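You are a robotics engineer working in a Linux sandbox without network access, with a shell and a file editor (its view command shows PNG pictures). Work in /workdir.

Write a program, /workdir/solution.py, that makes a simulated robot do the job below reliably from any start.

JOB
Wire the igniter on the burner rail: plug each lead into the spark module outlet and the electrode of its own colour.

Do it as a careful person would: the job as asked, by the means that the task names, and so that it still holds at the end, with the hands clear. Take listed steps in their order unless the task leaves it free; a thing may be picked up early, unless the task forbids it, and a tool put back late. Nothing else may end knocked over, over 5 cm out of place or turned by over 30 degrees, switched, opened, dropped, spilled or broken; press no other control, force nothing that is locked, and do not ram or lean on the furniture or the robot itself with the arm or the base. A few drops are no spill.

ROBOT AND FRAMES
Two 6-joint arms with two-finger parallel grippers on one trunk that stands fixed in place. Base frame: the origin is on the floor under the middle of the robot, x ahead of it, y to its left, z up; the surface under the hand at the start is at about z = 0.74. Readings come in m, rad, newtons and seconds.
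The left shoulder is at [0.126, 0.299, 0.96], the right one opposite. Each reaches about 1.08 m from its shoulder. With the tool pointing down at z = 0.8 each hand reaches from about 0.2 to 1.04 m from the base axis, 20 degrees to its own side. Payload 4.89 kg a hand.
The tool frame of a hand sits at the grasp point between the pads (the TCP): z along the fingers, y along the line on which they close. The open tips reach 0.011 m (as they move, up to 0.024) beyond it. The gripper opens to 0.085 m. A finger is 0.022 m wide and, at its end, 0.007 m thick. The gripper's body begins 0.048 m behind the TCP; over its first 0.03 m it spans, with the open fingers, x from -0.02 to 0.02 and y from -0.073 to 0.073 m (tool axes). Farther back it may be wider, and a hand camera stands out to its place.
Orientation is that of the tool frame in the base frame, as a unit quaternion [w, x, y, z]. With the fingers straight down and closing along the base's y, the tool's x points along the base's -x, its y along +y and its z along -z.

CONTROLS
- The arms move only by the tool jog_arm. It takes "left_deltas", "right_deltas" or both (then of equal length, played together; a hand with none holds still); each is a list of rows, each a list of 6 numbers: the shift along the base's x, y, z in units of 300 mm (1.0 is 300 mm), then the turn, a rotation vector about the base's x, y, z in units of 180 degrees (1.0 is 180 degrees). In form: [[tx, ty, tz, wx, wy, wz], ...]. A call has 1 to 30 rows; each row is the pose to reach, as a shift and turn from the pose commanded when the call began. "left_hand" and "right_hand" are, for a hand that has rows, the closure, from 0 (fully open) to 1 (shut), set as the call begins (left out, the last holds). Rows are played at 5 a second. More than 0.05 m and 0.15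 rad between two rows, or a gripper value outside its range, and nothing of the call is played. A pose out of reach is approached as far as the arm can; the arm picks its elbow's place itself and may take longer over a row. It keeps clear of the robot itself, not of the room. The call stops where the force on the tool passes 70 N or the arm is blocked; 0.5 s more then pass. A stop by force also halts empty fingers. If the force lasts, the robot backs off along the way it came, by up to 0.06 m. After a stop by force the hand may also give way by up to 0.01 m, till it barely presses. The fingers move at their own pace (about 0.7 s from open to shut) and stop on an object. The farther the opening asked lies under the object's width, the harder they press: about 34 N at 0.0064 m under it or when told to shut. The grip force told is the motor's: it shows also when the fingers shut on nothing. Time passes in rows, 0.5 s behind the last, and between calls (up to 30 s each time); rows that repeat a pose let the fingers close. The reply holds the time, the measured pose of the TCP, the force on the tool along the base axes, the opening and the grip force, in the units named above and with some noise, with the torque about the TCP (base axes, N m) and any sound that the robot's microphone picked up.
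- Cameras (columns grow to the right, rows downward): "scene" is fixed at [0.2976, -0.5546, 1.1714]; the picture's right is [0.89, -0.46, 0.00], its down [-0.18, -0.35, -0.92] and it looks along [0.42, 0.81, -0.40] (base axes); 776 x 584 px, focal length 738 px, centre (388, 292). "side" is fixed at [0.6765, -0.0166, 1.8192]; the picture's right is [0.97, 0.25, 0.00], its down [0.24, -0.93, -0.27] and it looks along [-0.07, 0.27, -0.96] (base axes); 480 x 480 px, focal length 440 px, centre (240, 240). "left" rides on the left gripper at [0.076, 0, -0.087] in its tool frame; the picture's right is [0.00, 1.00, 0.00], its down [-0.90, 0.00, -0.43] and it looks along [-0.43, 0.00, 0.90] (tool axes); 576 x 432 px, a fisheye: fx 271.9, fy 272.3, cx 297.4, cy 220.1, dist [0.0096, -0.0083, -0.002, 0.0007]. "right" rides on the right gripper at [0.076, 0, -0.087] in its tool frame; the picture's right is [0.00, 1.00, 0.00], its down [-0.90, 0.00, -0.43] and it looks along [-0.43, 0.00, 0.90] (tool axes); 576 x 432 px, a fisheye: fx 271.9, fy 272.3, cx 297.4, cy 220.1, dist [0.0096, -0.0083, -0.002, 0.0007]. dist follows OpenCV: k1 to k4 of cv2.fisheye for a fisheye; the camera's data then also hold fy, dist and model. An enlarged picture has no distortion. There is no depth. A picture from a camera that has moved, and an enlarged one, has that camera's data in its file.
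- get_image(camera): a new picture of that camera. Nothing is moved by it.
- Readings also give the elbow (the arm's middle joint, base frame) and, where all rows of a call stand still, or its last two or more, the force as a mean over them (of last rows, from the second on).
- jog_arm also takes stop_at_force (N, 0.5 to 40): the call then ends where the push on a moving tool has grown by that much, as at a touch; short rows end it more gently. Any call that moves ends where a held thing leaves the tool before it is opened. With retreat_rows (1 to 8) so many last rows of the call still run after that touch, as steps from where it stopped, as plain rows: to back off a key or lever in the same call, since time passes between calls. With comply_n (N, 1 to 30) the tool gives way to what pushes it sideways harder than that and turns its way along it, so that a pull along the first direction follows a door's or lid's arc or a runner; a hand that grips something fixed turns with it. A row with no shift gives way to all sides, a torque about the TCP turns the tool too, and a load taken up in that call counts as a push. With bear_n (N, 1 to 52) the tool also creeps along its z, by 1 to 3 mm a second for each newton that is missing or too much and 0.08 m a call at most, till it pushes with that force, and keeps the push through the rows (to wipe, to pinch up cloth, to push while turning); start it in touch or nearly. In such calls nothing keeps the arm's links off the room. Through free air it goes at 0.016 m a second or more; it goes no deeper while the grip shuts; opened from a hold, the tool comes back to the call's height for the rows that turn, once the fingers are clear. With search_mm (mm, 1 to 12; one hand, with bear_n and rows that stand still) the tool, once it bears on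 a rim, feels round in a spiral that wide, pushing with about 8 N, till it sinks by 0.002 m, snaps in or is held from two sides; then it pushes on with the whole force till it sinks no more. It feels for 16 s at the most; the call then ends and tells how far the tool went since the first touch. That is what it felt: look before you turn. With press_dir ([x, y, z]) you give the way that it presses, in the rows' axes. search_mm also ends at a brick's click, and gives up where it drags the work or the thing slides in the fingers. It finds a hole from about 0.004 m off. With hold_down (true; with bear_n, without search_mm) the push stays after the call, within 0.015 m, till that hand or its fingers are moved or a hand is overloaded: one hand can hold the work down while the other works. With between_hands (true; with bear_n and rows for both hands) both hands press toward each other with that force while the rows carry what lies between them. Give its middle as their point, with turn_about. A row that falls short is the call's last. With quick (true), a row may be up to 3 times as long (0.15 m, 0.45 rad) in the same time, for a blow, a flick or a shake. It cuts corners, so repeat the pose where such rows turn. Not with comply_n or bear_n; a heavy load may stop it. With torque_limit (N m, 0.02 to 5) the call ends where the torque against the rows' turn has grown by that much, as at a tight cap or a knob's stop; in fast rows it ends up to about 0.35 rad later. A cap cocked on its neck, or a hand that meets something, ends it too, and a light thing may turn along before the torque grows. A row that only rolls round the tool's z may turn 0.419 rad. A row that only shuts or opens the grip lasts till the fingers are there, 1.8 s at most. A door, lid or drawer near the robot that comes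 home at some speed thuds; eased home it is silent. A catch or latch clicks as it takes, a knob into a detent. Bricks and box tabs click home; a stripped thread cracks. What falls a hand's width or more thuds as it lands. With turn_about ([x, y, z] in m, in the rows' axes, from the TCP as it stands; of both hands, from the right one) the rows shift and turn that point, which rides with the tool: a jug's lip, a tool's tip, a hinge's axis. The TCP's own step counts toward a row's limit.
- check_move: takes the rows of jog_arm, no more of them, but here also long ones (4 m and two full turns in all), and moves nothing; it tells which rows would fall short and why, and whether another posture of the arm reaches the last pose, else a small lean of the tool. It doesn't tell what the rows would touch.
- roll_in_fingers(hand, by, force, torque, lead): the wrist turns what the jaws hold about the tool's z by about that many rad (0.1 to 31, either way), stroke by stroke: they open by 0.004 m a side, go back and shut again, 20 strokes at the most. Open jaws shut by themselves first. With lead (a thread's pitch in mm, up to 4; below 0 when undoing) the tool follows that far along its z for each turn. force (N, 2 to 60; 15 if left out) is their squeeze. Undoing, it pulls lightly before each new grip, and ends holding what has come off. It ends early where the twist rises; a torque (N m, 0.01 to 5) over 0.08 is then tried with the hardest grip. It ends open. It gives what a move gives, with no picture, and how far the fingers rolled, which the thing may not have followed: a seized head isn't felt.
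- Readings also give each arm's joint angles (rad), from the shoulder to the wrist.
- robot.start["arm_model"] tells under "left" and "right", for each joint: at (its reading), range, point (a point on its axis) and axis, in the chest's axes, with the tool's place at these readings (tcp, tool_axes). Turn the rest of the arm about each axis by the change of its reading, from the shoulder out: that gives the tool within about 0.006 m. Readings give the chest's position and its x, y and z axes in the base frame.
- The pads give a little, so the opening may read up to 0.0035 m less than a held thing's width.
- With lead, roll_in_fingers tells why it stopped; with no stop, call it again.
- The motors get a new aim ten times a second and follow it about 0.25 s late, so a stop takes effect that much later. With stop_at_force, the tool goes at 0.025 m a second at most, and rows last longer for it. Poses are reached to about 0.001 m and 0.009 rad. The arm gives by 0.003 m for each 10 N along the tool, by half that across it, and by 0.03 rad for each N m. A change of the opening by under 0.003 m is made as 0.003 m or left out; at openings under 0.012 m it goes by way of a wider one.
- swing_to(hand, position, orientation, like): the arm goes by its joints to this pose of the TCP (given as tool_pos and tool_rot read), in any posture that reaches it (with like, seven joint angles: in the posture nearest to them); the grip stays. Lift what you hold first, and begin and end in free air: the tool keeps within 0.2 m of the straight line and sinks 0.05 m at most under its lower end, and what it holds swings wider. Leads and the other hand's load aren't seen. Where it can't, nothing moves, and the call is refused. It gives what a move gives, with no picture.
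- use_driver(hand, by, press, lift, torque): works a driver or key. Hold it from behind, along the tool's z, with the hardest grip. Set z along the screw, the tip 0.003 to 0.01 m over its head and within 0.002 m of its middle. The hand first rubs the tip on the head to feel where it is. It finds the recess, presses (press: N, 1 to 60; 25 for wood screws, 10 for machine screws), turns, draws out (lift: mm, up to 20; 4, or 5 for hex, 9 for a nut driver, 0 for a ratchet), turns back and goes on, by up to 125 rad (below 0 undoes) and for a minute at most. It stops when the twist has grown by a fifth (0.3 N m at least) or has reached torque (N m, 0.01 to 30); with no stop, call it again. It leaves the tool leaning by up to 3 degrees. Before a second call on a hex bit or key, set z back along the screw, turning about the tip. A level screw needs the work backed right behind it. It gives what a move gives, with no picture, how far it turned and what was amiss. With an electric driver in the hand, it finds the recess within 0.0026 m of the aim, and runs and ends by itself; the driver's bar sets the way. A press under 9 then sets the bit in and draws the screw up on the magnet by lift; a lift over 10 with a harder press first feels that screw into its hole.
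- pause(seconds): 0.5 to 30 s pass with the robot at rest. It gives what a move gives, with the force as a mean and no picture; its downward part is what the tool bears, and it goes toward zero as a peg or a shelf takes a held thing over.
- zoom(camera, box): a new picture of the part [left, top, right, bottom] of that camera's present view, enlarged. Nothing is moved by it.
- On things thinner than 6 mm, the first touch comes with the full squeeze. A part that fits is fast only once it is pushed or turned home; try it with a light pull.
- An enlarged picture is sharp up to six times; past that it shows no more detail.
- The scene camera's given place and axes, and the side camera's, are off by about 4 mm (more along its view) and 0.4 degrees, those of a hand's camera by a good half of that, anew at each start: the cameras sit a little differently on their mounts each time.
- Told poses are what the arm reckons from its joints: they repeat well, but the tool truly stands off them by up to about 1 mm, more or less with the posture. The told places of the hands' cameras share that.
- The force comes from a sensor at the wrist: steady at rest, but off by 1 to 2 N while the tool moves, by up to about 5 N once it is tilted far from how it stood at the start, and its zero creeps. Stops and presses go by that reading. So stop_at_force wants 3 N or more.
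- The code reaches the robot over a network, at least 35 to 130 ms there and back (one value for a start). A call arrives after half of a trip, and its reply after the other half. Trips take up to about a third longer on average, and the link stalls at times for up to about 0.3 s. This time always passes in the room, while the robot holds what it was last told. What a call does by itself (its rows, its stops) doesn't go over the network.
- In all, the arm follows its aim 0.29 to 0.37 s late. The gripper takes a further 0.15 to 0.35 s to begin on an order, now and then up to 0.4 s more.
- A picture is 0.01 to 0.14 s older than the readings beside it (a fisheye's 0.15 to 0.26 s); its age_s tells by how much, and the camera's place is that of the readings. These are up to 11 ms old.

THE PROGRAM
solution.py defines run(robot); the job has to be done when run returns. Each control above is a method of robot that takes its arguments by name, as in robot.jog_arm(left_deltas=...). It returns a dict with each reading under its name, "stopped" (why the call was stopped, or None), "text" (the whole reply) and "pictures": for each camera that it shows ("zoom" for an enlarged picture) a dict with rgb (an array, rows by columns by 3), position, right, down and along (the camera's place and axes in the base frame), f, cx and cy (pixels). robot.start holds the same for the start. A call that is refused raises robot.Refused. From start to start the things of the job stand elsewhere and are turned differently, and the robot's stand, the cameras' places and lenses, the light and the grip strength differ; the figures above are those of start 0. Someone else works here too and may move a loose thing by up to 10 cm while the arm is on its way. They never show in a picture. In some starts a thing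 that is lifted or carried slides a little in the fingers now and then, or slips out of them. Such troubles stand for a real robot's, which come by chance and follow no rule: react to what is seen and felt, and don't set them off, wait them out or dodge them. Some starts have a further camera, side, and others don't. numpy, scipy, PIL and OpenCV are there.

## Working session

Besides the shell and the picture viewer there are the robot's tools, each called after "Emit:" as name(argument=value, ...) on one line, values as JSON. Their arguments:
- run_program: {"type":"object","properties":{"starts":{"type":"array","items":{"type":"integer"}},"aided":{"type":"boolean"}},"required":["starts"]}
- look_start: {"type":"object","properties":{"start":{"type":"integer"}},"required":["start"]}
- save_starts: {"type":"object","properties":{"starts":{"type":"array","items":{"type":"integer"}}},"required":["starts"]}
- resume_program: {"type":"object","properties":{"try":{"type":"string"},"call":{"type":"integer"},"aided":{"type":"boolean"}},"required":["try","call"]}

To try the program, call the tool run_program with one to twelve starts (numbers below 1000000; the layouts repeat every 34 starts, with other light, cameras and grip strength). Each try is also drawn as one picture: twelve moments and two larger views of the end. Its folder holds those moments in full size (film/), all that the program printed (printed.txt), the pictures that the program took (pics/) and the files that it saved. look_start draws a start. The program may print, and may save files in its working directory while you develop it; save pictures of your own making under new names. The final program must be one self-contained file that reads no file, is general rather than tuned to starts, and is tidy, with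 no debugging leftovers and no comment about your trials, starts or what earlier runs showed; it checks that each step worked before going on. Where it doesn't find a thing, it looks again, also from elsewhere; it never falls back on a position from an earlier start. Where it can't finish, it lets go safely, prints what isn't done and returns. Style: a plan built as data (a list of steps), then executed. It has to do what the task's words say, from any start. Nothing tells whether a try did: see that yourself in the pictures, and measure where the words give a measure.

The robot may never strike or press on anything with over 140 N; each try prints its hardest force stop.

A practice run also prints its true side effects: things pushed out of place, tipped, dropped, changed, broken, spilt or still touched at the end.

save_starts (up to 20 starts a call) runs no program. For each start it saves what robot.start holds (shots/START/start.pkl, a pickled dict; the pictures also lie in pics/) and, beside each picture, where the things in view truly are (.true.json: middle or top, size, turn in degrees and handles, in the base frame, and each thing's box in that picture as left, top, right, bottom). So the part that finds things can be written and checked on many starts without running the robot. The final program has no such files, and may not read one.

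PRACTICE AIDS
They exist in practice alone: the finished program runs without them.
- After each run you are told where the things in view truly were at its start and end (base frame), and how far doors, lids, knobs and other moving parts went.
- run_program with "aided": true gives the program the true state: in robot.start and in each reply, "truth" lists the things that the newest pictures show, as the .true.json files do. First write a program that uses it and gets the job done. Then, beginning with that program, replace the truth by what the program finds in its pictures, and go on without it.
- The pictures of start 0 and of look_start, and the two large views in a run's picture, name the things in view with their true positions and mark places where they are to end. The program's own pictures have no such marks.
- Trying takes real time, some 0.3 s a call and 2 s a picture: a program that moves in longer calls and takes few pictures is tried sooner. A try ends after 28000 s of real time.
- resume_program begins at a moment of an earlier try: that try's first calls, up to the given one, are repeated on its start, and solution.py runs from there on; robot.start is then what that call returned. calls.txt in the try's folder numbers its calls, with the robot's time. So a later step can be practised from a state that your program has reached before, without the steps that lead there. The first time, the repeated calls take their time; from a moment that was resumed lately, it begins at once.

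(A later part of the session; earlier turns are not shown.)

```bash
cd /workdir; cat src/f_bench.py src/g_job.py; cat dev/hook.py dev/sum.sh dev/lib.py
```

```text
# ---------------------------------------------------------------- what stands where, and how the hand fits in

@cache
def hand_spheres(opening):
    """Spheres (x, y, z, radius) in the tool's axes that cover the gripper and its camera."""
    h = opening / 2
    half = [(x, h + y, FINGERTIP - 0.0015, 0.0015) for x in (-0.0095, -0.003, 0.003, 0.0095) for y in (0.0015, 0.006)]
    half += [(x, h + 0.0065, z, 0.007) for x in (-0.0045, 0.0045) for z in (0.012, 0.002, -0.008)]
    half += [(x, h + 0.011, -0.021, 0.012) for x in (-0.008, 0.008)]
    half += [(0, h + 0.024, -0.027, 0.012), (0, h + 0.032, -0.047, 0.014), (0, 0.052, -0.07, 0.02),
             (0, 0.015, -0.045, 0.022), (0, 0.02, -0.075, 0.028)]
    middle = [(0, 0, -0.105, 0.043), (0, 0, -0.145, 0.043), (0, 0, -0.19, 0.052), (0, 0, -0.242, 0.068),
              (0.082, 0, -0.099, 0.027), (0.055, 0, -0.11, 0.018)]
    return np.r_[half, np.multiply(half, (1, -1, 1, 1)), middle]


class Obstacles:
    """Boxes, each given as (middle, yaw, size)."""

    def __init__(self, boxes):
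        self.middles, yaws, self.sizes = (np.array(column) for column in zip(*boxes))
        self.axes = turn(yaws[:, None] * UP)

    def distance(self, points):
        local = np.einsum("pbi,bij->pbj", points[:, None] - self.middles, self.axes)
        beyond = np.abs(local) - self.sizes / 2
        return (np.linalg.norm(np.maximum(beyond, 0), axis=-1) + np.minimum(beyond.max(-1), 0)).min(1)

    def clearance(self, poses, opening):
        spheres = hand_spheres(opening)
        return min((self.distance(pose.position + spheres[:, :3] @ pose.axes.T) - spheres[:, 3]).min()
                   for pose in poses)


class Bench:
    """All that is known of the things on the table."""

    def __init__(self):
        self.rail, self.table, self.colours, self.trays = None, None, {}, []
        self.seated = set()
        self.loose = {colour: [] for colour in COLOURS}

    @property
    def height(self):
        return TABLE_HEIGHT if self.rail is None else self.rail.origin[2] - SOCKET_HEIGHT

    def socket(self, name):
        return self.rail.sockets[self.colours[name]]

    @property
    def open_sockets(self):
        return {name: index for name, index in self.colours.items() if name not in self.seated}

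    def note_furniture(self, picture):
        seen = find_table(picture, self.height)
        if seen is not None:
            both = seen if self.table is None else np.r_[seen, self.table]
            self.table = np.array([both.min(0), both.max(0)])
            for tray in find_trays(picture, self.height, self.table):
                self.trays = [old for old in self.trays if np.linalg.norm(old.middle - tray.middle) > 0.2] + [tray]

    def loose_plugs(self, picture, colour, on_sockets=False):
        """What looks like a loose plug of a colour, as (likeness, rough pose).

        A socket's coloured cap looks much the same, so open sockets are left out unless asked for.
        """
        taken = [self.socket(name) + s * UP for name in self.seated if name[0] == colour for s in (0, 0.015, 0.03)]
        taken += [self.socket(name) for name in self.open_sockets if name[0] == colour and not on_sockets]
        found = [plug_on_ray(picture, colour, ray, self.height) for ray in plug_patches(picture, colour, self.height)
                 if all(np.linalg.norm(np.cross(point - picture.position, ray)) > 0.013 for point in taken)]
        return [(score, plug) for score, plug in found if score > 0.55]

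    def obstacles(self, others=()):
        z, rail = self.height, self.rail
        boxes = [((0.0, 0.0, z - 0.5), 0.0, (4.0, 4.0, 1.0))]
        if rail is not None:
            parts = list(RAIL_PARTS) + [(SOCKETS[self.colours[name]] + 0.021 * UP, (0.013, 0.013, 0.042))
                                        for name in self.seated]
            boxes += [(rail.to_base(middle), rail.yaw, size) for middle, size in parts]
        for tray in self.trays:
            boxes.append((tray.middle, tray.yaw, (*tray.size, 2 * TRAY_FLOOR)))
            for side in np.r_[np.eye(2), -np.eye(2)]:
                middle = tray.middle + yawed(tray.yaw)[:, :2] @ (side * (tray.size - TRAY_WALL) / 2)
                boxes.append((middle, tray.yaw, (*np.where(side, TRAY_WALL, tray.size), 2 * TRAY_RIM)))
        boxes += [(plug.middle, plug.yaw, (BODY_LENGTH, 2 * BODY_RADIUS, 2 * BODY_RADIUS)) for plug in others]
        return Obstacles(boxes)

    def within_walls(self, joints):
        """Walls may stand at the table's far edge and at its sides, so the wrist keeps within them."""
        if self.table is None:
            return True
        (_, right), (far, left) = self.table
        x, y, _ = joints[3:].T
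        return x.max() < far - WALL_MARGIN and right + WALL_MARGIN < y.min() and y.max() < left - WALL_MARGIN


@dataclass(frozen=True)
class Grasp:
    """A way to take a plug: the fingers lean back over its cord and reach by depth past its axis."""
    yaw: float
    lean: float
    depth: float
    opening: float

    def pose(self, plug):
        rise = np.arctan2(plug.axis[2], plug.axis @ heading(self.yaw))
        across = np.cos(rise) * UP - np.sin(rise) * heading(self.yaw)
        tips = plug.at(0.004 + PAD * np.cos(self.lean)) + across * (PAD * abs(np.sin(self.lean)) - self.depth)
        pose = Pose(tips, self.yaw, rise - self.lean)
        return pose.shifted(-FINGERTIP * pose.axes[:, 2])


def placing(held, point, yaw, rise):
    """The pose that puts a held plug's front at a point, with its axis at that rise."""
    pose = Pose(point, yaw, rise - np.arctan2(-held.axis[2], -held.axis[0]))
    return pose.shifted(-pose.axes @ held.front)


def nominal_hold(lean):
    plug = Plug(np.zeros(3), heading(0.0))
    return Grasp(0.0, lean, GRASP_DEPTHS[1], 0.0).pose(plug).to_tool(plug)


# ---------------------------------------------------------------- the job

class Job:
    def __init__(self, robot):
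        self.robot = robot
        self.arm = Arm(robot, "left")
        self.eye = Eye(self.arm)
        self.bench = Bench()
        self.order = list(COLOURS)
        self.held = None

    # -------- moving and looking

    def reaches(self, pose):
        joints = self.arm.joints_at(pose)
        return joints is not None and self.bench.within_walls(joints)

    def ease(self, goal, guard=8, rest=0):
        """Go slowly to a pose, and no farther once something holds the hand back."""
        if not self.arm.move(goal, guard=guard, rest=rest):
            raise Trouble(self.arm.reply["stopped"])

    def travel(self, goal, opening=None):
        """Go to a pose by way of the free air over the cords."""
        level = self.bench.height + CRUISE
        if self.arm.pose.position[2] < level - 0.01:
            self.ease(self.arm.pose.at_height(level))
        for pose in [goal.at_height(level)] * bool(goal.position[2] < level - 0.01) + [goal]:
            if not self.arm.move(pose, opening, rest=2 * (pose is goal)):
                raise Trouble(self.arm.reply["stopped"])

    def look(self, target, distance, ways):
        """Aim the camera at a point in the first of the ways (yaw, pitch, aside) that is in reach."""
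        for way in ways:
            pose = self.eye.viewpoint(np.asarray(target), distance, *way)
            if self.reaches(pose):
                return self.travel(pose)
        raise Trouble("no view of the place is in reach")

    def overview(self, spot, distance):
        self.look(spot, distance, product((0.0, 0.5, -0.5), (-0.1, 0.15, 0.4)))
        picture = self.eye.whole()
        self.bench.note_furniture(picture)
        return picture

    def rail_views(self, ways):
        """Enlarged pictures of the sockets, each with the tool's axes."""
        rail, views = self.bench.rail, []
        middle = rail.sockets.mean(0)
        for yaw, pitch in ways:
            self.look(middle, 0.25, [(rail.yaw + yaw, pitch * share) for share in (1, 0.6, 0.2, -0.3)])
            views.append((self.eye.close(middle, 0.14), self.arm.measured[1]))
        return views

    # -------- taking stock

    def park(self):
        idle = Arm(self.robot, "right")
        if not idle.move(Pose(PARKING, 0.0, 0.0)):
            raise Trouble("the right hand did not get out of the way")

    def survey_rail(self):
        """Find the sockets and their colours, and with them how the camera truly sits on the hand."""
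        bench, z = self.bench, self.bench.height + SOCKET_HEIGHT
        votes, hint = max((find_rail(Picture(data), z) for data in self.robot.start["pictures"].values()),
                          key=lambda found: found[0])
        spots = [hint.origin] if votes > 4 else []
        for spot in spots + [(x, y, z) for x in (0.7, 0.55) for y in (0.3, 0.55, 0.05)]:
            with suppress(Trouble):
                votes, rail = find_rail(self.overview(spot, 0.4), z)
                if votes < 5.5:
                    continue
                bench.rail = rail
                views = self.rail_views([(0.0, -0.5), (1.4, 0.35), (0.0, 0.7), (-1.4, 0.35)])
                colours = socket_colours([picture for picture, _ in views], rail)
                views = [(picture, axes, find_holes(picture, rail, colours, 0.009)) for picture, axes in views]
                if len(colours) == len(SOCKETS) and min(len(holes) for _, _, holes in views) >= 3:
                    rail, error, misses = fit_rail_and_mount(views, rail)
                    if np.percentile(misses, 80) < 0.001:
                        bench.rail, bench.colours, self.eye.error = rail, colours, error
                        return
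        raise Trouble("the burner rail was not found")

    def survey_leads(self):
        """Look to both sides of the rail, and put the leads in order: side by side, the inner one first."""
        bench = self.bench
        for side in (-0.3, 0.3):
            with suppress(Trouble):
                self.look_for_plugs(bench.rail.to_base((-0.03, side, -0.04)))

        def rank(colour):
            places = [plug.middle for plug in bench.loose[colour]] or [bench.rail.origin]
            aside = (np.mean(places, axis=0) - bench.rail.origin) @ heading(bench.rail.yaw + np.pi / 2)
            return aside <= 0, abs(aside)

        self.order.sort(key=rank)

    def look_for_plugs(self, spot):
        """Take an overview, and note the plugs that show clearly in it."""
        picture = self.overview(spot, 0.34)
        seen = {colour: [plug for score, plug in self.bench.loose_plugs(picture, colour) if score > 0.89]
                for colour in COLOURS}
        self.bench.loose.update({colour: plugs for colour, plugs in seen.items() if plugs})
        return picture, [plug for plugs in seen.values() for plug in plugs]

    # -------- taking a plug

    def locate(self, name):
        """Find the loose plug nearest to a socket. Returns it, a picture from its side and the other plugs."""
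        bench, colour, socket = self.bench, name[0], self.bench.socket(name)
        spots = sorted((plug.middle - socket for plug in bench.loose[colour]), key=np.linalg.norm)[:1]
        spots = [socket + spot * min(1, 0.33 / np.linalg.norm(spot)) for spot in spots]
        spots += [bench.rail.to_base((x, y, -0.04)) for x in (-0.07, 0.1) for y in (0.0, 0.28, -0.28)]
        for lenient, spot in product((False, True), spots):
            with suppress(Trouble):
                picture, plugs = self.look_for_plugs(spot)
                found = bench.loose_plugs(picture, colour, on_sockets=lenient)
                found.sort(key=lambda item: 4 * max(0.9 - item[0], 0) + np.linalg.norm(item[1].middle - socket))
                for _, rough in found[:3]:
                    first = self.eye.close(rough.middle, 0.05)
                    score, plug = plug_on_ray(first, colour, unit(rough.middle - first.position), bench.height)
                    plug, (share,) = fit_plug([first], colour, plug)
                    if score + share > (1.15 if lenient else 1.55):
                        others = [other for other in plugs if np.linalg.norm(other.middle - rough.middle) > 0.005]
                        return *self.measure(colour, plug, first), others
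        raise Lost("no loose plug of this colour was found")

    def measure(self, colour, rough, first):
        """A plug's true pose, from a first picture and a second one from the plug's side."""
        ray = unit(rough.middle - first.position)
        aside = -0.55 if ray @ heading(rough.yaw + np.pi / 2) > 0 else 0.55
        self.look(rough.middle, 0.29, [(yaw, pitch, side) for yaw in (rough.yaw, 0.0) for pitch in (-0.1, 0.2)
                                       for side in (aside, -aside)])
        second = self.eye.close(rough.middle, 0.055)
        middles = along_ray(first, ray, self.bench.height + np.arange(0.005, 0.085, 0.003))
        score, plug = best_plug([first, second], colour, middles, range(-20, 91, 10))
        plug, shares = fit_plug([first, second], colour, plug)
        if score < 0.6 or shares.min() < 0.35:
            raise Trouble("the plug did not show clearly")
        return plug, second

    def way_in(self, held, name):
        """A yaw at which a plug held like this can go into its socket, or None."""
        obstacles = self.bench.obstacles()
        for yaw in self.bench.rail.yaw + np.array(SIDE_TURNS):
            home = placing(held, self.bench.socket(name), yaw, np.pi / 2)
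            if 0.4 < home.pitch < 1.3 and obstacles.clearance([home], OPENINGS[1]) > 0 \
                    and self.reaches(home) and self.reaches(home.shifted((HOVER + PIN_LENGTH) * UP)):
                return yaw
        return None

    def choose_grasp(self, plug, name, others, failed):
        """The best grasp that has room; one that also lets the plug go in comes first."""
        fits = cache(lambda lean: self.way_in(nominal_hold(lean), name) is not None)
        yaws = [plug.yaw + d for d in (0.0, 0.17, -0.17)] + [self.bench.rail.yaw + d for d in SIDE_TURNS]
        obstacles, options = self.bench.obstacles(others), []
        for yaw, lean, depth, opening in product(yaws, LEANS, GRASP_DEPTHS, OPENINGS):
            grasp, skew = Grasp(yaw, lean, depth, opening), abs(plug.axis @ heading(yaw + np.pi / 2))
            if skew < 0.18 and -0.95 < grasp.pose(plug).pitch < 1.3:
                room = obstacles.clearance([grasp.pose(plug)], opening)
                cost = 3 * abs(lean - 0.82) + 5 * skew + 500 * (GRASP_DEPTHS[0] - depth) + 100 * (OPENINGS[0] - opening)
                cost += (20 - 2000 * room) * (room < 0.0003) + 10 * (not fits(lean))
                cost += 3 * sum(abs(lean - old.lean) < 0.2 and opening == old.opening for old in failed)
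                options.append((cost, grasp))
        for _, grasp in sorted(options, key=lambda option: option[0]):
            if all(self.reaches(grasp.pose(plug).shifted(lift * UP)) for lift in (0.0, CRUISE)):
                return grasp
        raise Trouble("the plug lies out of reach")

    def take(self, name, failed):
< truncated lines 296-299 >
...ed(0.06 * UP), grasp.opening)
        last = self.eye.close(plug.middle, 0.04)
        if likeness(last, colour, plug.front, plug.axis) < 0.4:
            failed.append(grasp)
            raise Trouble("the plug has moved")
        plug, _ = fit_plug([side, last], colour, plug, doubt=(0.002, 0.05))
        grasp = self.choose_grasp(plug, name, others, failed)
        failed.append(grasp)
        pose = grasp.pose(plug)
        arm.move(pose.shifted(0.05 * UP), grasp.opening)
        arm.move(pose, guard=4, step=0.01)
        if arm.measured[0][2] > pose.position[2] + 0.003:
            raise Trouble("the fingers met something above the plug")
        arm.grip(0.0)
        if abs(arm.gap - 2 * BODY_RADIUS) > 0.0015:
            raise Trouble(f"the fingers shut to {arm.gap:.4f} m, which is not a plug's width")
        self.held = arm.pose.to_tool(plug)
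        self.bench.loose[colour] = [other for other in self.bench.loose[colour] if any(other is o for o in others)]

    def check_hold(self, colour):
        """See how the plug sits in the fingers now."""
        if self.arm.gap < BODY_RADIUS:
            raise Trouble("the plug has slipped out")
        pose = self.arm.pose
        plug = pose.to_base(self.held)
        picture = self.eye.close(plug.at(0.014), 0.032)
        fronts = plug.at(np.arange(-0.014, 0.0141, 0.001))[:, None] + np.outer((0, -0.0015, 0.0015), pose.axes[:, 1])
        scores = likeness(picture, colour, fronts, plug.axis)
        plug = Plug(fronts[scores > scores.max() - 0.03].mean(0), plug.axis)
        plug, (share,) = fit_plug([picture], colour, plug, held=True, doubt=(0.003, 0.1))
        if share < 0.4:
            raise Trouble("the plug does not sit well in the fingers")
        self.held = pose.to_tool(plug)

    def carry(self, goal):
        """Lift the held plug, turn it on the first part of the way and bring it level to a pose."""
        start, goal = self.arm.pose, self.arm.unwound(goal)
        obstacles, towards = self.bench.obstacles(), (goal.position - start.position) * [1, 1, 0]
        for lift in (0.05, 0.08, 0.11):
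            lifted = start.shifted(lift * UP + 0.06 * towards)
            turned = goal.shifted(-0.7 * towards).at_height(max(goal.position[2] + 0.01, lifted.position[2]))
            if obstacles.clearance(lifted.way_to(turned, 0.01), 2 * BODY_RADIUS) > 0.02:
                break
        self.arm.move(start.shifted(0.012 * UP))
        self.ease(lifted)
        self.ease(turned)
        self.ease(goal, rest=2)

    # -------- plugging in

    def aim(self, name):
        """The socket's place, checked against the holes that show from here."""
        bench = self.bench
        picture = self.eye.close(bench.socket(name), 0.08)
        holes = find_holes(picture, bench.rail, bench.open_sockets, 0.006)
        if holes:
            return shifted_rail(picture, bench.rail, holes).sockets[bench.colours[name]]
        return bench.socket(name)

    def plug_in(self, name):
        """Bring the held plug over its socket and push it home. False if it is held wrongly for that."""
        colour, arm = name[0], self.arm
        above = (HOVER + PIN_LENGTH) * UP
        yaw = self.way_in(self.held, name)
        if yaw is None:
            return False
        self.carry(placing(self.held, self.bench.socket(name) + above, yaw, np.pi / 2))
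        socket = self.aim(name)
        for force, search in ((20, 4), (24, 6), (28, 8)):
            self.check_hold(colour)
            yaw = self.way_in(self.held, name)
            if yaw is None:
                return False
            ready = placing(self.held, socket + (PIN_LENGTH + 0.004) * UP, yaw, np.pi / 2)
            self.ease(ready.at_height(max(arm.pose.position[2], ready.position[2])))
            arm.move(ready, guard=5, step=0.02)
            snapped = arm.press(force, search)
            if snapped and abs(arm.pose.to_base(self.held).front[2] - socket[2]) < 0.005:
                self.bench.seated.add(name)
                self.let_go(-0.1 * arm.pose.axes[:, 2])
                return True
            arm.move(ready.shifted(0.016 * UP), rest=2, step=0.005)
        raise Trouble("the plug would not snap in")

    def let_go(self, retreat):
        self.arm.grip(OPENINGS[1])
        self.held = None
        self.ease(self.arm.pose.shifted(retreat), guard=6)

    def lay_down(self, colour):
        """Lay the held plug beside the rail, where there is room to take it well."""
        bench, rail = self.bench, self.bench.rail
        obstacles = bench.obstacles([plug for plugs in bench.loose.values() for plug in plugs])
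        ends = [bench.socket(name) for name in bench.seated if name[0] == colour]
        z = TRAY_FLOOR + BODY_RADIUS + 0.004 - SOCKET_HEIGHT
        spots = [rail.to_base((x, side * y, z)) for x in (-0.08, -0.04, 0.0) for side in (1, -1)
                 for y in np.arange(0.18, 0.3, 0.01)]
        spots.sort(key=lambda spot: np.linalg.norm(spot - self.arm.pose.position))
        for spot, yaw in product(spots, rail.yaw + np.array(SIDE_TURNS[:3])):
            poses = [placing(held, spot, yaw, 0.0) for held in (self.held, nominal_hold(0.8))]
            if all(np.linalg.norm(spot - end) < 0.27 for end in ends) and obstacles.clearance(poses, 0.045) > 0 \
                    and obstacles.distance(spot + np.outer((-0.014, 0, 0.02, 0.04), heading(yaw))).min() > 0.009 \
                    and all(self.reaches(pose) for pose in poses):
                self.carry(poses[0].at_height(bench.height + CRUISE - 0.04))
                self.arm.move(poses[0].shifted(-0.008 * UP), guard=4, step=0.02)
                bench.loose[colour] = [self.arm.pose.to_base(self.held)]
                return self.let_go(0.05 * UP)
        raise Trouble("there is no room to lay the plug down")

    def recover(self, colour):
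        """Get the hand empty and free after something has gone wrong."""
        if self.held is not None:
            self.bench.loose[colour] = [self.arm.pose.to_base(self.held)]
            if self.arm.gap > BODY_RADIUS:
                with suppress(Trouble):
                    return self.lay_down(colour)
        with suppress(Trouble):
            self.let_go(0.03 * UP)

    def connect(self, colour, row):
        name, failed = (colour, row), []
        for _ in range(6):
            try:
                self.take(name, failed)
                if self.plug_in(name):
                    return
                self.lay_down(colour)
            except Trouble as trouble:
                print(f"{colour} {row}: {trouble}")
                if name in self.bench.seated or isinstance(trouble, Lost):
                    return
                self.recover(colour)

    def wire(self, number, row):
        self.connect(self.order[number], row)

    # -------- finishing

    def inspect(self):
        """See that every plug still stands right down in its socket."""
        pictures = [picture for picture, _ in self.rail_views([(0.0, 0.6), (0.7, 0.6), (-0.7, 0.6)])]
        for name in sorted(self.bench.seated):
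            socket = self.bench.socket(name)
            fits = [fit_plug(pictures, name[0], Plug(socket + lift * UP, UP), doubt=(0.003, 0.01))
                    for lift in (0.0, 0.005, 0.01)]
            plug, shares = max(fits, key=lambda fit: fit[1].sum())
            if shares.max() < 0.25 or plug.front[2] > socket[2] + 0.003:
                self.bench.seated.remove(name)

    def mend(self):
        for _ in range(2):
            self.inspect()
            if not self.bench.open_sockets:
                return
            for name in sorted(self.bench.open_sockets, reverse=True):
                self.connect(*name)

    def withdraw(self):
        self.travel(Pose(np.array([0.45, 0.35, self.bench.height + 0.3]), 0.0, 0.0))


PLAN = ([(Job.park,), (Job.survey_rail,), (Job.survey_leads,)]
        + [(Job.wire, number, row) for number in range(len(COLOURS)) for row in ROWS]
        + [(Job.mend,)])


def run(robot):
    job = Job(robot)
    try:
        for step, *arguments in PLAN:
            step(job, *arguments)
    except (Trouble, robot.Refused) as trouble:
        print(f"Stopped early: {trouble}")
    with suppress(Trouble, robot.Refused):
        job.withdraw()
    missing = [f"{colour} {row}" for colour, row in product(COLOURS, ROWS) if (colour, row) not in job.bench.seated]
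    print("Not plugged in: " + ", ".join(missing) if missing else "All four leads are plugged in at both ends.")


# ======== development logging (not part of the final program)
import pickle as _pk, time as _tm
_F=open('dbg.txt','w',buffering=1); _PICS=[]; _S={'t':0.0,'truth':None,'tag':''}
def _r(v,n=4): return np.round(np.asarray(v,float),n).tolist()
def _w(*a): print('%6.1f'%_S['t'],*a,file=_F)
def _fmt(v):
    if isinstance(v,Plug): return 'Plug(c=%s yaw=%.0f rise=%.1f)'%(_r(v.at(0.011)),np.degrees(v.yaw),np.degrees(np.arcsin(np.clip(v.axis[2],-1,1))))
    if isinstance(v,Pose): return 'Pose(%s %.0f %.0f)'%(_r(v.position),np.degrees(v.yaw),np.degrees(v.pitch))
    if isinstance(v,Grasp): return 'Grasp(yaw=%.0f lean=%.0f d=%.4f o=%.3f)'%(np.degrees(v.yaw),np.degrees(v.lean),v.depth,v.opening)
    if isinstance(v,Picture): return 'pic%d'%getattr(v,'n',-1)
    if isinstance(v,Rail): return 'Rail(%s %.1f)'%(_r(v.origin),np.degrees(v.yaw))
    if isinstance(v,(list,tuple)): return '['+', '.join(map(_fmt,v))+']' if len(v)<9 else '[..%d]'%len(v)
    if isinstance(v,dict): return '{'+', '.join('%s:%s'%(k,_fmt(x)) for k,x in v.items())+'}'
    if isinstance(v,np.ndarray): return str(_r(v)) if v.size<7 else 'arr(med %.4f max %.4f)'%(np.median(v),v.max())
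    if isinstance(v,(float,np.floating)): return '%.3f'%v
    return str(v)
def _things():
    t=_S['truth']; return [] if t is None else t['things'] if isinstance(t,dict) else t
def _near(col,pl):
    T=[t for t in _things() if t['name']==col+' plug']
    if not T: return ''
    t=min(T,key=lambda t:np.linalg.norm(t['centre']-pl.middle)); return 'ERR %s rise_true %s'%(_r((pl.at(0.011)-t['centre'])*1000,1),90-t['tilt'])
class _Robot:
    def __init__(s,robot): s._r=robot; s.start=robot.start; s.Refused=robot.Refused
    def __getattr__(s,name):
        def call(**k):
            r=getattr(s._r,name)(**k); _S['n']=_S.get('n',0)+1
            if r.get('clock') is not None: _S['t']=r['clock']
            if _S['t']>900: raise SystemError('development time limit')
            if r.get('pictures') and r.get('truth') is not None: _S['truth']=r['truth']
            if name=='jog_arm':
                x=[l for l in r['text'].split('\n') if not l.startswith(('left_','right_','chest','clock','left joints'))]
                if x or 'stop_at_force' in k or 'left_hand' in k: _w('    jog#%d'%_S['n'],r['left_tool_pos'],'F',r['left_ft_force'],'gap',r['left_finger_gap'],r['left_grasp_force'],{a:b for a,b in k.items() if a in('stop_at_force','bear_n')},' | '.join(x).replace('stopped in row','STOP row').replace('the force on the tool changed by as much as was asked','force').replace('the left tool went since the first touch','sank').split('; the commanded')[0][:250])
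            return r
        return call
def _wrap(owner,name,quiet=False,pre=False):
    f=getattr(owner,name) if not isinstance(owner,dict) else owner[name]
    def g(*a,**k):
        args=[x for x in a if not isinstance(x,(Job,Bench,Eye,Arm))]
        if pre: _S['tag']=name+' '+' '.join(_fmt(x) for x in args if isinstance(x,(str,tuple)))[:22]; _w('>',name,_fmt(args),'call',_S.get('n',0))
        try: out=f(*a,**k)
        except Trouble as e: _w('  !',name,'TROUBLE',e); raise
        if not quiet: _w('  ',name,_fmt(args[:2])[:70] if not pre else '','->',_fmt(out),_near(a[1],out[0]) if name=='fit_plug' else '')
        return out
    if isinstance(owner,dict): owner[name]=g
    else: setattr(owner,name,g)
for _n in ('fit_plug','shifted_rail'): _wrap(globals(),_n)
for _n in ('connect','take','measure','check_hold','aim','plug_in','lay_down','recover','inspect','let_go','overview','rail_views'):
    if hasattr(Job,_n): _wrap(Job,_n,quiet=_n not in('aim','plug_in'),pre=True)
_wrap(Job,'choose_grasp')
_fm=fit_rail_and_mount
def fit_rail_and_mount(v,r):
    o=_fm(v,r); _w('   mount',[len(x[2]) for x in v],_fmt(o),[(t['centre'],t['yaw']) for t in _things() if t['name']=='burner rail']); return o
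_fr=find_rail
def find_rail(*a):
    o=_fr(*a); _w('   find_rail',_fmt(o)); return o
_fh=find_holes
def find_holes(*a):
    o=_fh(*a); _w('   holes',list(o)); return o
_bp=best_plug
def best_plug(*a):
    o=_bp(*a)
    if a[0][0].dist is None: _w('   best_plug',_fmt(o))
    return o
_lk=likeness
def likeness(p,c,f,*a,**k):
    o=_lk(p,c,f,*a,**k)
    if np.ndim(o)==0: _w('   likeness',_fmt(p),c,'%.2f'%o)
    return o
_dv=Eye.develop
def _develop(self,data):
    p=_dv(self,data); p.n=len(_PICS)
    d=dict(data); d['rgb']=cv2.imencode('.png',data['rgb'])[1]
    _PICS.append(dict(tag=_S['tag'],pic=d,truth=_things(),tool=self.arm.measured,gap=self.arm.gap,white=self.white,error=self.error,t=_S['t'],held=None if _S['job'].held is None else (_S['job'].held.front,_S['job'].held.axis),rail=None if _S['job'].bench.rail is None else (_S['job'].bench.rail.origin,_S['job'].bench.rail.yaw),seated=set(_S['job'].bench.seated),colours=dict(_S['job'].bench.colours)))
    return p
Eye.develop=_develop
_ji=Job.__init__
def _init(self,robot): _S['job']=self; _ji(self,robot)
Job.__init__=_init
_run=run
def run(robot):
    try: _run(_Robot(robot))
    finally:
        b=_S['job'].bench; _w('END table',_fmt(b.table),'trays',[(_r(t.middle),round(np.degrees(t.yaw))) for t in b.trays],'order',_S['job'].order,'sockets',{k:_r(b.socket(k)) for k in b.colours})
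        _pk.dump(_PICS,open('log.pkl','wb'))
#!/bin/sh
# usage: sum.sh run t0 t1
awk -v a=${2:-0} -v b=${3:-9999} '$1>=a && $1<=b' runs/$1/dbg.txt | grep -E "> (connect|lay_down|recover|inspect)|TROUBLE|choose_grasp|STOP|heard|fit_plug \[\[pic[0-9]+, pic[0-9]+\]|$4XXXX" | sed -E 's/fit_plug .* -> /fit -> /; s/choose_grasp .* -> //; s/: it sank and bears again, or is held from two sides//; s/\(left hand\)//' | cut -c1-200
import sys,glob,pickle,time,re
exec(''.join(open(f).read() for f in sorted(glob.glob('/workdir/src/*.py'))))
def load(d): return pickle.load(open(d+'/log.pkl','rb'))
def pic(e):
    d=dict(e['pic']); d['rgb']=cv2.imdecode(d['rgb'],1); return Picture(d,e['white']).remount(e['tool'][1],e['error'])
def raw(e): return cv2.imdecode(e['pic']['rgb'],1)[:,:,::-1].copy()
def bench(e):
    b=Bench(); b.rail=Rail(*e['rail']); b.colours=e['colours']; b.seated=set(e['seated']); return b
def sheet(ims,n,h,out='/workdir/m1.png'):
    ims=[cv2.resize(im,None,fx=h/im.shape[0],fy=h/im.shape[0],interpolation=cv2.INTER_AREA) for im in ims]
    rows=[np.hstack(ims[i:i+n]) for i in range(0,len(ims),n)]; W=max(r.shape[1] for r in rows)
    cv2.imwrite(out,np.vstack([np.pad(r,((0,0),(0,W-r.shape[1]),(0,0))) for r in rows]))
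def label(im,t): cv2.putText(im,t,(6,26),0,0.9,(0,255,255),2); return im
```

```bash
cd /workdir; sed -n 165,180p src/g_job.py; dev/sum.sh 010_start11 330 900 | head -90
```

```text
                cost += 3 * sum(abs(lean - old.lean) < 0.2 and opening == old.opening for old in failed)
                options.append((cost, grasp))
        for _, grasp in sorted(options, key=lambda option: option[0]):
            if all(self.reaches(grasp.pose(plug).shifted(lift * UP)) for lift in (0.0, CRUISE)):
                return grasp
        raise Trouble("the plug lies out of reach")

    def take(self, name, failed):
        colour, arm = name[0], self.arm
        plug, side, others = self.locate(name)
        grasp = self.choose_grasp(plug, name, others, failed)
        self.travel(grasp.pose(plug).shifted(0.06 * UP), grasp.opening)
        last = self.eye.close(plug.middle, 0.04)
        if likeness(last, colour, plug.front, plug.axis) < 0.4:
            failed.append(grasp)
            raise Trouble("the plug has moved")
 333.4     jog#150 [0.6746, 0.512, 0.817] F [-0.4, -0.3, 0.1] gap 0.0127 41.7 {'bear_n': 20} sank: [-0.0014, 0.0002, -0.0114] | heard: snap | STOP row 11 
 339.5 > connect [green, outlet] call 152
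 348.1    fit -> [Plug(c=[0.6873, 0.0167, 0.7502] yaw=13 rise=0.9), [1.0, 1.0]] ERR [-1.7, 1.7, 0.2] rise_true 0
 348.1    Grasp(yaw=15 lean=40 d=0.0070 o=0.030) 
 352.4    fit -> [Plug(c=[0.6875, 0.0164, 0.7496] yaw=12 rise=-0.1), [1.0, 1.0]] ERR [-1.5, 1.4, -0.4] rise_true 0
 352.4    Grasp(yaw=12 lean=35 d=0.0060 o=0.030) 
 390.2     jog#173 [0.6004, 0.4534, 0.8167] F [0.4, 2.9, -0.7] gap 0.0127 41.9 {'bear_n': 20} sank: [-0.0012, -0.0002, -0.0104] | heard: snap | STOP row 11 
 396.3 > connect [green, electrode] call 175
 406.8    fit -> [Plug(c=[0.6931, 0.1877, 0.7564] yaw=92 rise=4.1), [1.0, 1.0]] ERR [-0.9, 1.7, -0.6] rise_true 4
 406.8    Grasp(yaw=92 lean=30 d=0.0070 o=0.030) 
 410.8    fit -> [Plug(c=[0.6932, 0.1877, 0.7566] yaw=92 rise=4.1), [1.0, 0.9909]] ERR [-0.8, 1.7, -0.4] rise_true 4
 410.8    Grasp(yaw=92 lean=30 d=0.0070 o=0.030) 
 414.9     jog#186 [0.6936, 0.201, 0.7806] F [0.5, -0.4, 1.1] gap 0.0295 0.1 {'stop_at_force': 4} STOP row 6 : force
 414.9   ! take TROUBLE the fingers met something above the plug
 414.9 > recover [green] call 186
 431.1    fit -> [Plug(c=[0.6933, 0.1873, 0.7565] yaw=92 rise=4.0), [1.0, 1.0]] ERR [-0.7, 1.3, -0.5] rise_true 4
 431.1    Grasp(yaw=92 lean=30 d=0.0070 o=0.022) 
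 435.1    fit -> [Plug(c=[0.6931, 0.1873, 0.7562] yaw=92 rise=4.1), [1.0, 1.0]] ERR [-0.9, 1.3, -0.8] rise_true 4
 435.1    Grasp(yaw=92 lean=30 d=0.0070 o=0.022) 
 439.4     jog#199 [0.6924, 0.2005, 0.7793] F [0.6, 0.0, 2.6] gap 0.0216 0.1 {'stop_at_force': 4} STOP row 6 : force
 439.4   ! take TROUBLE the fingers met something above the plug
 439.4 > recover [green] call 199
 455.2    fit -> [Plug(c=[0.6929, 0.1874, 0.756] yaw=92 rise=4.0), [1.0, 1.0]] ERR [-1.1, 1.4, -1.0] rise_true 4
 455.2    Grasp(yaw=92 lean=10 d=0.0070 o=0.030) 
 459.0    fit -> [Plug(c=[0.6931, 0.1875, 0.7563] yaw=92 rise=3.9), [1.0, 1.0]] ERR [-0.9, 1.5, -0.7] rise_true 4
 459.0    Grasp(yaw=92 lean=10 d=0.0070 o=0.030) 
 464.6 > lay_down [green] call 213
 479.3     jog#218 [0.6428, 0.1993, 0.765] F [-0.6, 0.3, 0.8] gap 0.0127 41.5 {'stop_at_force': 4} STOP row 6 : force
 493.0     jog#226 [0.6518, 0.4031, 0.9963] F [-0.4, -0.5, 0.3] gap 0.0224 0.0 {} heard: thud
 496.3    fit -> [Plug(c=[0.6584, 0.3167, 0.7741] yaw=-11 rise=32.7), [1.0, 1.0]] ERR [-0.6, 0.7, 0.1] rise_true 32
 496.3    Grasp(yaw=-11 lean=10 d=0.0070 o=0.022) 
 502.0    fit -> [Plug(c=[0.6582, 0.3165, 0.7745] yaw=-11 rise=32.8), [1.0, 0.9725]] ERR [-0.8, 0.5, 0.5] rise_true 32
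 502.0    Grasp(yaw=-11 lean=10 d=0.0070 o=0.022) 
 508.0 > lay_down [green] call 236
 536.2    fit -> [Plug(c=[0.6322, 0.2124, 0.7486] yaw=23 rise=12.7), [1.0, 1.0]] ERR [-0.8, 1.4, -0.4] rise_true 13
 536.2    Grasp(yaw=23 lean=-15 d=0.0070 o=0.030) 
 540.7    fit -> [Plug(c=[0.6322, 0.2123, 0.7488] yaw=22 rise=12.9), [1.0, 1.0]] ERR [-0.8, 1.3, -0.2] rise_true 13
 540.7    Grasp(yaw=22 lean=-15 d=0.0070 o=0.030) 
 546.4 > lay_down [green] call 255
 559.6     jog#260 [0.6333, 0.2111, 0.7662] F [-0.1, 0.5, 0.9] gap 0.0127 41.8 {'stop_at_force': 4} STOP row 6 : force
 572.4    fit -> [Plug(c=[0.6346, 0.2124, 0.7486] yaw=24 rise=13.2), [1.0, 1.0]] ERR [-0.4, 1.4, -0.4] rise_true 13
 572.4    Grasp(yaw=24 lean=35 d=0.0070 o=0.030) 
 576.2    fit -> [Plug(c=[0.6346, 0.2121, 0.7492] yaw=24 rise=13.2), [1.0, 1.0]] ERR [-0.4, 1.1, 0.2] rise_true 13
 576.2    Grasp(yaw=24 lean=35 d=0.0070 o=0.030) 
 581.7 > lay_down [green] call 274
 598.6 > inspect [] call 281
 612.1 > connect [green, electrode] call 288
 620.0    fit -> [Plug(c=[0.6336, 0.2167, 0.7483] yaw=12 rise=11.5), [1.0, 1.0]] ERR [-1.4, 0.7, 0.3] rise_true 12
 620.0    Grasp(yaw=12 lean=25 d=0.0070 o=0.022) 
 624.0    fit -> [Plug(c=[0.6335, 0.2165, 0.7485] yaw=12 rise=11.7), [1.0, 1.0]] ERR [-1.5, 0.5, 0.5] rise_true 12
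 624.0    Grasp(yaw=12 lean=25 d=0.0070 o=0.022) 
 629.3 > lay_down [green] call 299
 642.4     jog#304 [0.6469, 0.2113, 0.7661] F [-0.4, 0.3, 1.1] gap 0.0127 42.0 {'stop_at_force': 4} STOP row 6 : force
 655.8    fit -> [Plug(c=[0.6347, 0.2164, 0.7482] yaw=11 rise=10.2), [1.0, 1.0]] ERR [-1.3, 1.4, 0.2] rise_true 10
 655.8    Grasp(yaw=11 lean=10 d=0.0070 o=0.022) 
 660.0    fit -> [Plug(c=[0.6348, 0.216, 0.7488] yaw=11 rise=10.4), [1.0, 0.8571]] ERR [-1.2, 1.0, 0.8] rise_true 10
 660.0    Grasp(yaw=11 lean=10 d=0.0070 o=0.022) 
 665.4 > lay_down [green] call 318
 678.8     jog#323 [0.6441, 0.2094, 0.7653] F [-0.4, -0.2, 0.6] gap 0.0127 41.9 {'stop_at_force': 4} STOP row 6 : force
 691.9    fit -> [Plug(c=[0.634, 0.2121, 0.7483] yaw=16 rise=10.3), [1.0, 1.0]] ERR [-1.0, 1.1, 0.3] rise_true 10
 691.9    Grasp(yaw=16 lean=25 d=0.0070 o=0.030) 
 696.1    fit -> [Plug(c=[0.634, 0.2121, 0.7483] yaw=16 rise=10.5), [1.0, 1.0]] ERR [-1.0, 1.1, 0.3] rise_true 10
 696.1    Grasp(yaw=16 lean=25 d=0.0070 o=0.030) 
 701.7 > lay_down [green] call 337
 728.5    fit -> [Plug(c=[0.6347, 0.2052, 0.7474] yaw=15 rise=5.8), [1.0, 1.0]] ERR [-1.3, 1.2, 0.4] rise_true 6
 728.5    Grasp(yaw=15 lean=10 d=0.0070 o=0.030) 
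 732.8    fit -> [Plug(c=[0.6348, 0.205, 0.7478] yaw=15 rise=5.7), [1.0, 0.8868]] ERR [-1.2, 1.0, 0.8] rise_true 6
 732.8    Grasp(yaw=15 lean=10 d=0.0070 o=0.030) 
 738.4 > lay_down [green] call 356
 751.6     jog#361 [0.6439, 0.2102, 0.765] F [-0.1, -0.4, 1.0] gap 0.0127 42.0 {'stop_at_force': 4} STOP row 6 : force
 764.7    fit -> [Plug(c=[0.6348, 0.2134, 0.7485] yaw=13 rise=9.5), [1.0, 1.0]] ERR [-1.2, 1.4, 0.5] rise_true 9
 764.7    Grasp(yaw=13 lean=-15 d=0.0070 o=0.030) 
 769.2    fit -> [Plug(c=[0.6348, 0.2133, 0.7486] yaw=14 rise=9.5), [1.0, 0.7677]] ERR [-1.2, 1.3, 0.6] rise_true 9
 769.2    Grasp(yaw=14 lean=-15 d=0.0070 o=0.030) 
 774.8 > lay_down [green] call 375
 788.1     jog#380 [0.6331, 0.2104, 0.7659] F [-0.1, 0.5, 0.4] gap 0.0127 41.8 {'stop_at_force': 4} STOP row 6 : force
 801.1    fit -> [Plug(c=[0.6347, 0.2125, 0.7487] yaw=12 rise=8.7), [1.0, 1.0]] ERR [-1.3, 0.5, 0.7] rise_true 9
 801.1    Grasp(yaw=12 lean=-30 d=0.0070 o=0.030) 
 805.8    fit -> [Plug(c=[0.6347, 0.2127, 0.7483] yaw=12 rise=8.6), [1.0, 0.9222]] ERR [-1.3, 0.7, 0.3] rise_true 9
 805.8    Grasp(yaw=12 lean=-30 d=0.0070 o=0.030) 
 811.4 > lay_down [green] call 394
 824.9     jog#399 [0.6261, 0.2111, 0.7657] F [-0.1, 1.4, 0.1] gap 0.0127 42.1 {'stop_at_force': 4} STOP row 6 : force
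 829.2 > inspect [] call 401
 841.7 > connect [green, electrode] call 408
 850.3    fit -> [Plug(c=[0.6348, 0.2137, 0.7478] yaw=10 rise=8.0), [1.0, 1.0]] ERR [-1.2, 1.7, -0.2] rise_true 8
 850.3    Grasp(yaw=10 lean=20 d=0.0070 o=0.030) 
 854.5    fit -> [Plug(c=[0.6348, 0.213, 0.749] yaw=10 rise=7.9), [1.0, 0.8333]] ERR [-1.2, 1.0, 1.0] rise_true 8
 854.5    Grasp(yaw=10 lean=20 d=0.0070 o=0.030) 
 860.1 > lay_down [green] call 419
 873.4     jog#424 [0.6456, 0.2025, 0.7663] F [-0.3, -0.1, 1.2] gap 0.0127 41.5 {'stop_at_force': 4} STOP row 6 : force
```

```bash
cd /workdir; ls runs/010_start11 runs/010_start11/film; dev/sum.sh 010_start2 640 900 | head -50; for s in 0 27; do awk '/> inspect/{f=1} f' runs/010_start$s/dbg.txt | grep fit_plug | sed -E 's/fit_plug .* -> //' | cut -c1-140 | head -24; done
```

```text
runs/010_start11:
calls.txt
dbg.txt
film
film.png
log.pkl
pics
printed.txt
solution.py

runs/010_start11/film:
00_0s.png
01_31s.png
02_79s.png
03_106s.png
04_158s.png
05_203s.png
06_291s.png
07_362s.png
08_506s.png
09_628s.png
10_815s.png
11_903s.png
 648.6     jog#346 [0.681, 0.3157, 0.8227] F [-0.9, -1.5, 0.4] gap 0.0127 37.7 {'bear_n': 20} sank: [-0.0018, -0.0016, -0.0067] | STOP row 11 
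 657.2     jog#351 [0.6803, 0.3163, 0.8218] F [-1.6, -0.7, 1.3] gap 0.0127 37.7 {'bear_n': 24} sank: [-0.0011, -0.0016, -0.0097] | STOP row 11 
 666.0     jog#356 [0.6803, 0.3166, 0.8208] F [-3.9, -1.3, 1.8] gap 0.0127 38.0 {'bear_n': 28} sank: [-0.0007, -0.001, -0.0098] | STOP row 11 
 668.5   ! plug_in TROUBLE the plug would not snap in
 668.5 > recover [green] call 357
 668.5 > lay_down [green] call 357
 698.4    fit -> [Plug(c=[0.6177, 0.1964, 0.7454] yaw=-35 rise=-0.1), [0.9052, 1.0]] ERR [-0.3, 0.4, -1.6] rise_true 0
 698.4    Grasp(yaw=-35 lean=35 d=0.0060 o=0.030) 
 702.3    fit -> [Plug(c=[0.6178, 0.1966, 0.7458] yaw=-35 rise=0.0), [1.0, 1.0]] ERR [-0.2, 0.6, -1.2] rise_true 0
 702.3    Grasp(yaw=-35 lean=35 d=0.0060 o=0.030) 
 706.5     jog#375 [0.6309, 0.1879, 0.7649] F [2.0, -3.0, 2.2] gap 0.0295 0.0 {'stop_at_force': 4} STOP row 6 : force
 728.7     jog#385 [0.6821, 0.3212, 0.8175] F [-1.4, -1.6, 0.3] gap 0.0127 38.5 {'bear_n': 20} sank: [-0.0005, -0.0004, -0.0106] | heard: snap | STOP row 11 
 734.5 > inspect [] call 387
 745.2 > connect [green, outlet] call 394
 755.0    fit -> [Plug(c=[0.6951, 0.1291, 0.7498] yaw=106 rise=2.5), [0.8333, 1.0]] ERR [0.1, 0.1, -1.2] rise_true 2
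 755.0    Grasp(yaw=106 lean=45 d=0.0060 o=0.030) 
 759.2    fit -> [Plug(c=[0.696, 0.1288, 0.751] yaw=107 rise=2.4), [0.9143, 1.0]] ERR [1.0, -0.2, -0.0] rise_true 2
 759.2    Grasp(yaw=107 lean=45 d=0.0070 o=0.030) 
 793.6     jog#414 [0.6028, 0.4296, 0.8177] F [-3.8, 1.9, -0.1] gap 0.0127 37.7 {'bear_n': 20} sank: [-0.0049, 0.0012, -0.0151] | heard: snap | STOP row 11 
 799.5 > connect [blue, electrode] call 416
 832.7    fit -> [Plug(c=[0.6889, 0.2649, 0.8009] yaw=-43 rise=72.6), [0.4646, 0.5833]] ERR [-3.1, 1.9, -2.1] rise_true 90
 832.7    Grasp(yaw=-43 lean=45 d=0.0070 o=0.030) 
 836.7    fit -> [Plug(c=[0.6898, 0.2651, 0.7992] yaw=-41 rise=71.8), [0.5545, 0.6792]] ERR [-2.2, 2.1, -3.8] rise_true 90
 836.7    Grasp(yaw=-41 lean=45 d=0.0070 o=0.030) 
 842.8     jog#448 [0.6819, 0.2723, 0.8332] F [-2.0, 2.7, -0.6] gap 0.0127 38.1 {} heard: pop
 887.6     jog#461 [0.6504, 0.2633, 0.8037] F [-3.7, 1.8, 0.4] gap 0.0127 37.9 {'bear_n': 24} sank: [-0.014, -0.0004, -0.0271] | STOP row 11 
 452.3    [Plug(c=[0.7526, 0.177, 0.8025] yaw=36 rise=89.3), [0.6339, 0.6121, 0.419]] ERR [-0.4, 0.0, -0.5] rise_true 90
 452.3    [Plug(c=[0.7526, 0.177, 0.8026] yaw=43 rise=89.6), [0.6696, 0.6068, 0.4095]] ERR [-0.4, 0.0, -0.4] rise_true 90
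 452.3    [Plug(c=[0.7523, 0.177, 0.8111] yaw=-149 rise=89.7), [0.3596, 0.4569, 0.3774]] ERR [-0.7, -0.0, 8.1] rise_true 90
 452.3    [Plug(c=[0.664, 0.2592, 0.8029] yaw=89 rise=89.2), [0.7083, 0.4737, 0.4742]] ERR [0.0, -0.8, -0.1] rise_true 89
 452.3    [Plug(c=[0.664, 0.2592, 0.8029] yaw=91 rise=89.2), [0.7083, 0.4737, 0.4845]] ERR [0.0, -0.8, -0.1] rise_true 89
 452.3    [Plug(c=[0.664, 0.2592, 0.8029] yaw=89 rise=89.2), [0.7083, 0.4737, 0.4796]] ERR [0.0, -0.8, -0.1] rise_true 89
 452.3    [Plug(c=[0.7393, 0.2517, 0.8029] yaw=-121 rise=89.7), [0.6735, 0.6566, 0.7551]] ERR [0.3, -0.3, -0.1] rise_true 89
 452.3    [Plug(c=[0.7393, 0.2517, 0.8029] yaw=-117 rise=89.7), [0.6735, 0.64, 0.7551]] ERR [0.3, -0.3, -0.1] rise_true 89
 452.3    [Plug(c=[0.7393, 0.2517, 0.803] yaw=-126 rise=89.7), [0.6837, 0.6566, 0.7551]] ERR [0.3, -0.3, -0.0] rise_true 89
 452.3    [Plug(c=[0.652, 0.326, 0.8029] yaw=-50 rise=90.0), [0.5545, 0.62, 0.4737]] ERR [-0.0, -1.0, -0.1] rise_true 90
 452.3    [Plug(c=[0.652, 0.326, 0.8029] yaw=-46 rise=90.0), [0.5545, 0.62, 0.4737]] ERR [-0.0, -1.0, -0.1] rise_true 90
 452.3    [Plug(c=[0.652, 0.326, 0.8029] yaw=-58 rise=90.0), [0.5545, 0.62, 0.4737]] ERR [-0.0, -1.0, -0.1] rise_true 90
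 452.3    [Plug(c=[0.7111, 0.4009, 0.8026] yaw=-161 rise=89.5), [0.7207, 0.5905, 0.6087]] ERR [-0.9, -1.1, -0.4] rise_true 90
 452.3    [Plug(c=[0.7112, 0.4009, 0.8026] yaw=-156 rise=89.6), [0.7297, 0.5905, 0.6087]] ERR [-0.8, -1.1, -0.4] rise_true 90
 452.3    [Plug(c=[0.7111, 0.4009, 0.8026] yaw=-153 rise=89.6), [0.7387, 0.5905, 0.6087]] ERR [-0.9, -1.1, -0.4] rise_true 90
 452.3    [Plug(c=[0.6585, 0.2928, 0.8028] yaw=55 rise=89.7), [0.5474, 0.5816, 0.5368]] ERR [-0.5, -0.2, -0.2] rise_true 90
 452.3    [Plug(c=[0.6585, 0.2928, 0.8028] yaw=53 rise=89.7), [0.5474, 0.5816, 0.5368]] ERR [-0.5, -0.2, -0.2] rise_true 90
 452.3    [Plug(c=[0.6585, 0.2928, 0.8028] yaw=56 rise=89.7), [0.5474, 0.5816, 0.5368]] ERR [-0.5, -0.2, -0.2] rise_true 90
 452.3    [Plug(c=[0.7252, 0.3265, 0.8027] yaw=-31 rise=90.0), [0.68, 0.7475, 0.7]] ERR [-0.8, -0.5, -0.3] rise_true 90
 452.3    [Plug(c=[0.7253, 0.3265, 0.8026] yaw=175 rise=89.9), [0.68, 0.7475, 0.7]] ERR [-0.7, -0.5, -0.4] rise_true 90
 452.3    [Plug(c=[0.7252, 0.3265, 0.8028] yaw=-89 rise=89.9), [0.68, 0.7449, 0.7]] ERR [-0.8, -0.5, -0.2] rise_true 90
 452.3    [Plug(c=[0.6705, 0.2257, 0.8026] yaw=-177 rise=89.4), [0.5612, 0.6105, 0.596]] ERR [-0.5, -0.3, -0.4] rise_true 89
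 452.3    [Plug(c=[0.6705, 0.2257, 0.8026] yaw=-174 rise=89.3), [0.5612, 0.6105, 0.596]] ERR [-0.5, -0.3, -0.4] rise_true 89
 452.3    [Plug(c=[0.6705, 0.2257, 0.8026] yaw=-175 rise=89.3), [0.5612, 0.6105, 0.5859]] ERR [-0.5, -0.3, -0.4] rise_true 89
 529.0    [Plug(c=[0.7096, 0.2921, 0.8023] yaw=-3 rise=89.6), [0.4587, 0.4912, 0.3238]] ERR [-1.4, 1.1, -0.7] rise_true 89
 529.0    [Plug(c=[0.7105, 0.292, 0.8026] yaw=62 rise=89.8), [0.578, 0.5965, 0.1619]] ERR [-0.5, 1.0, -0.4] rise_true 89
 529.0    [Plug(c=[0.7112, 0.292, 0.8156] yaw=59 rise=89.8), [0.2793, 0.4359, 0.2547]] ERR [0.2, 1.0, 12.6] rise_true 89
 529.0    [Plug(c=[0.6406, 0.3907, 0.8032] yaw=-179 rise=89.6), [0.5054, 0.4787, 0.4948]] ERR [-0.4, 0.7, 0.2] rise_true 89
 529.0    [Plug(c=[0.6406, 0.3907, 0.8033] yaw=179 rise=89.6), [0.5054, 0.4787, 0.4948]] ERR [-0.4, 0.7, 0.3] rise_true 89
 529.0    [Plug(c=[0.6406, 0.3907, 0.8033] yaw=179 rise=89.6), [0.5054, 0.4787, 0.4948]] ERR [-0.4, 0.7, 0.3] rise_true 89
 529.0    [Plug(c=[0.7123, 0.3677, 0.8033] yaw=-146 rise=89.3), [0.4948, 0.6146, 0.6837]] ERR [0.3, 0.7, 0.3] rise_true 89
 529.0    [Plug(c=[0.7123, 0.3677, 0.8034] yaw=-141 rise=89.3), [0.4845, 0.6042, 0.6837]] ERR [0.3, 0.7, 0.4] rise_true 89
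 529.0    [Plug(c=[0.7123, 0.3677, 0.8035] yaw=-142 rise=89.4), [0.4742, 0.5979, 0.697]] ERR [0.3, 0.7, 0.5] rise_true 89
 529.0    [Plug(c=[0.643, 0.4584, 0.8034] yaw=14 rise=89.7), [0.5556, 0.6238, 0.5054]] ERR [-0.0, 0.4, 0.4] rise_true 90
 529.0    [Plug(c=[0.643, 0.4584, 0.8035] yaw=13 rise=89.7), [0.5556, 0.6238, 0.5054]] ERR [-0.0, 0.4, 0.5] rise_true 90
 529.0    [Plug(c=[0.643, 0.4584, 0.8035] yaw=12 rise=89.7), [0.5556, 0.6238, 0.5054]] ERR [-0.0, 0.4, 0.5] rise_true 90
 529.0    [Plug(c=[0.7171, 0.5196, 0.8026] yaw=-177 rise=89.7), [0.6847, 0.3333, 0.6]] ERR [0.1, 0.6, -0.4] rise_true 90
 529.0    [Plug(c=[0.7171, 0.5196, 0.8027] yaw=-171 rise=89.7), [0.7027, 0.3333, 0.6]] ERR [0.1, 0.6, -0.3] rise_true 90
 529.0    [Plug(c=[0.717, 0.5197, 0.8028] yaw=-164 rise=89.8), [0.6937, 0.3333, 0.6]] ERR [-0.0, 0.7, -0.2] rise_true 90
 529.0    [Plug(c=[0.6423, 0.4246, 0.8034] yaw=-3 rise=89.7), [0.5417, 0.5816, 0.5484]] ERR [0.3, 0.6, 0.4] rise_true 90
 529.0    [Plug(c=[0.6423, 0.4246, 0.8035] yaw=-7 rise=89.7), [0.5417, 0.5816, 0.5484]] ERR [0.3, 0.6, 0.5] rise_true 90
 529.0    [Plug(c=[0.6423, 0.4246, 0.8035] yaw=-8 rise=89.8), [0.5417, 0.5816, 0.5484]] ERR [0.3, 0.6, 0.5] rise_true 90
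 529.0    [Plug(c=[0.7147, 0.4436, 0.7967] yaw=67 rise=89.5), [0.3608, 0.398, 0.48]] ERR [-0.3, 0.6, -6.3] rise_true 90
 529.0    [Plug(c=[0.7147, 0.4435, 0.7967] yaw=63 rise=89.5), [0.3814, 0.5, 0.47]] ERR [-0.3, 0.5, -6.3] rise_true 90
 529.0    [Plug(c=[0.7146, 0.4437, 0.8118] yaw=154 rise=89.7), [0.42, 0.3636, 0.4286]] ERR [-0.4, 0.7, 8.8] rise_true 90
 529.0    [Plug(c=[0.64, 0.3566, 0.803] yaw=-142 rise=89.3), [0.5306, 0.4674, 0.6]] ERR [0.0, 0.6, 0.0] rise_true 89
 529.0    [Plug(c=[0.64, 0.3566, 0.803] yaw=-141 rise=89.3), [0.5306, 0.4674, 0.6]] ERR [0.0, 0.6, 0.0] rise_true 89
 529.0    [Plug(c=[0.64, 0.3566, 0.8031] yaw=-140 rise=89.3), [0.5306, 0.4674, 0.6]] ERR [0.0, 0.6, 0.1] rise_true 89
```

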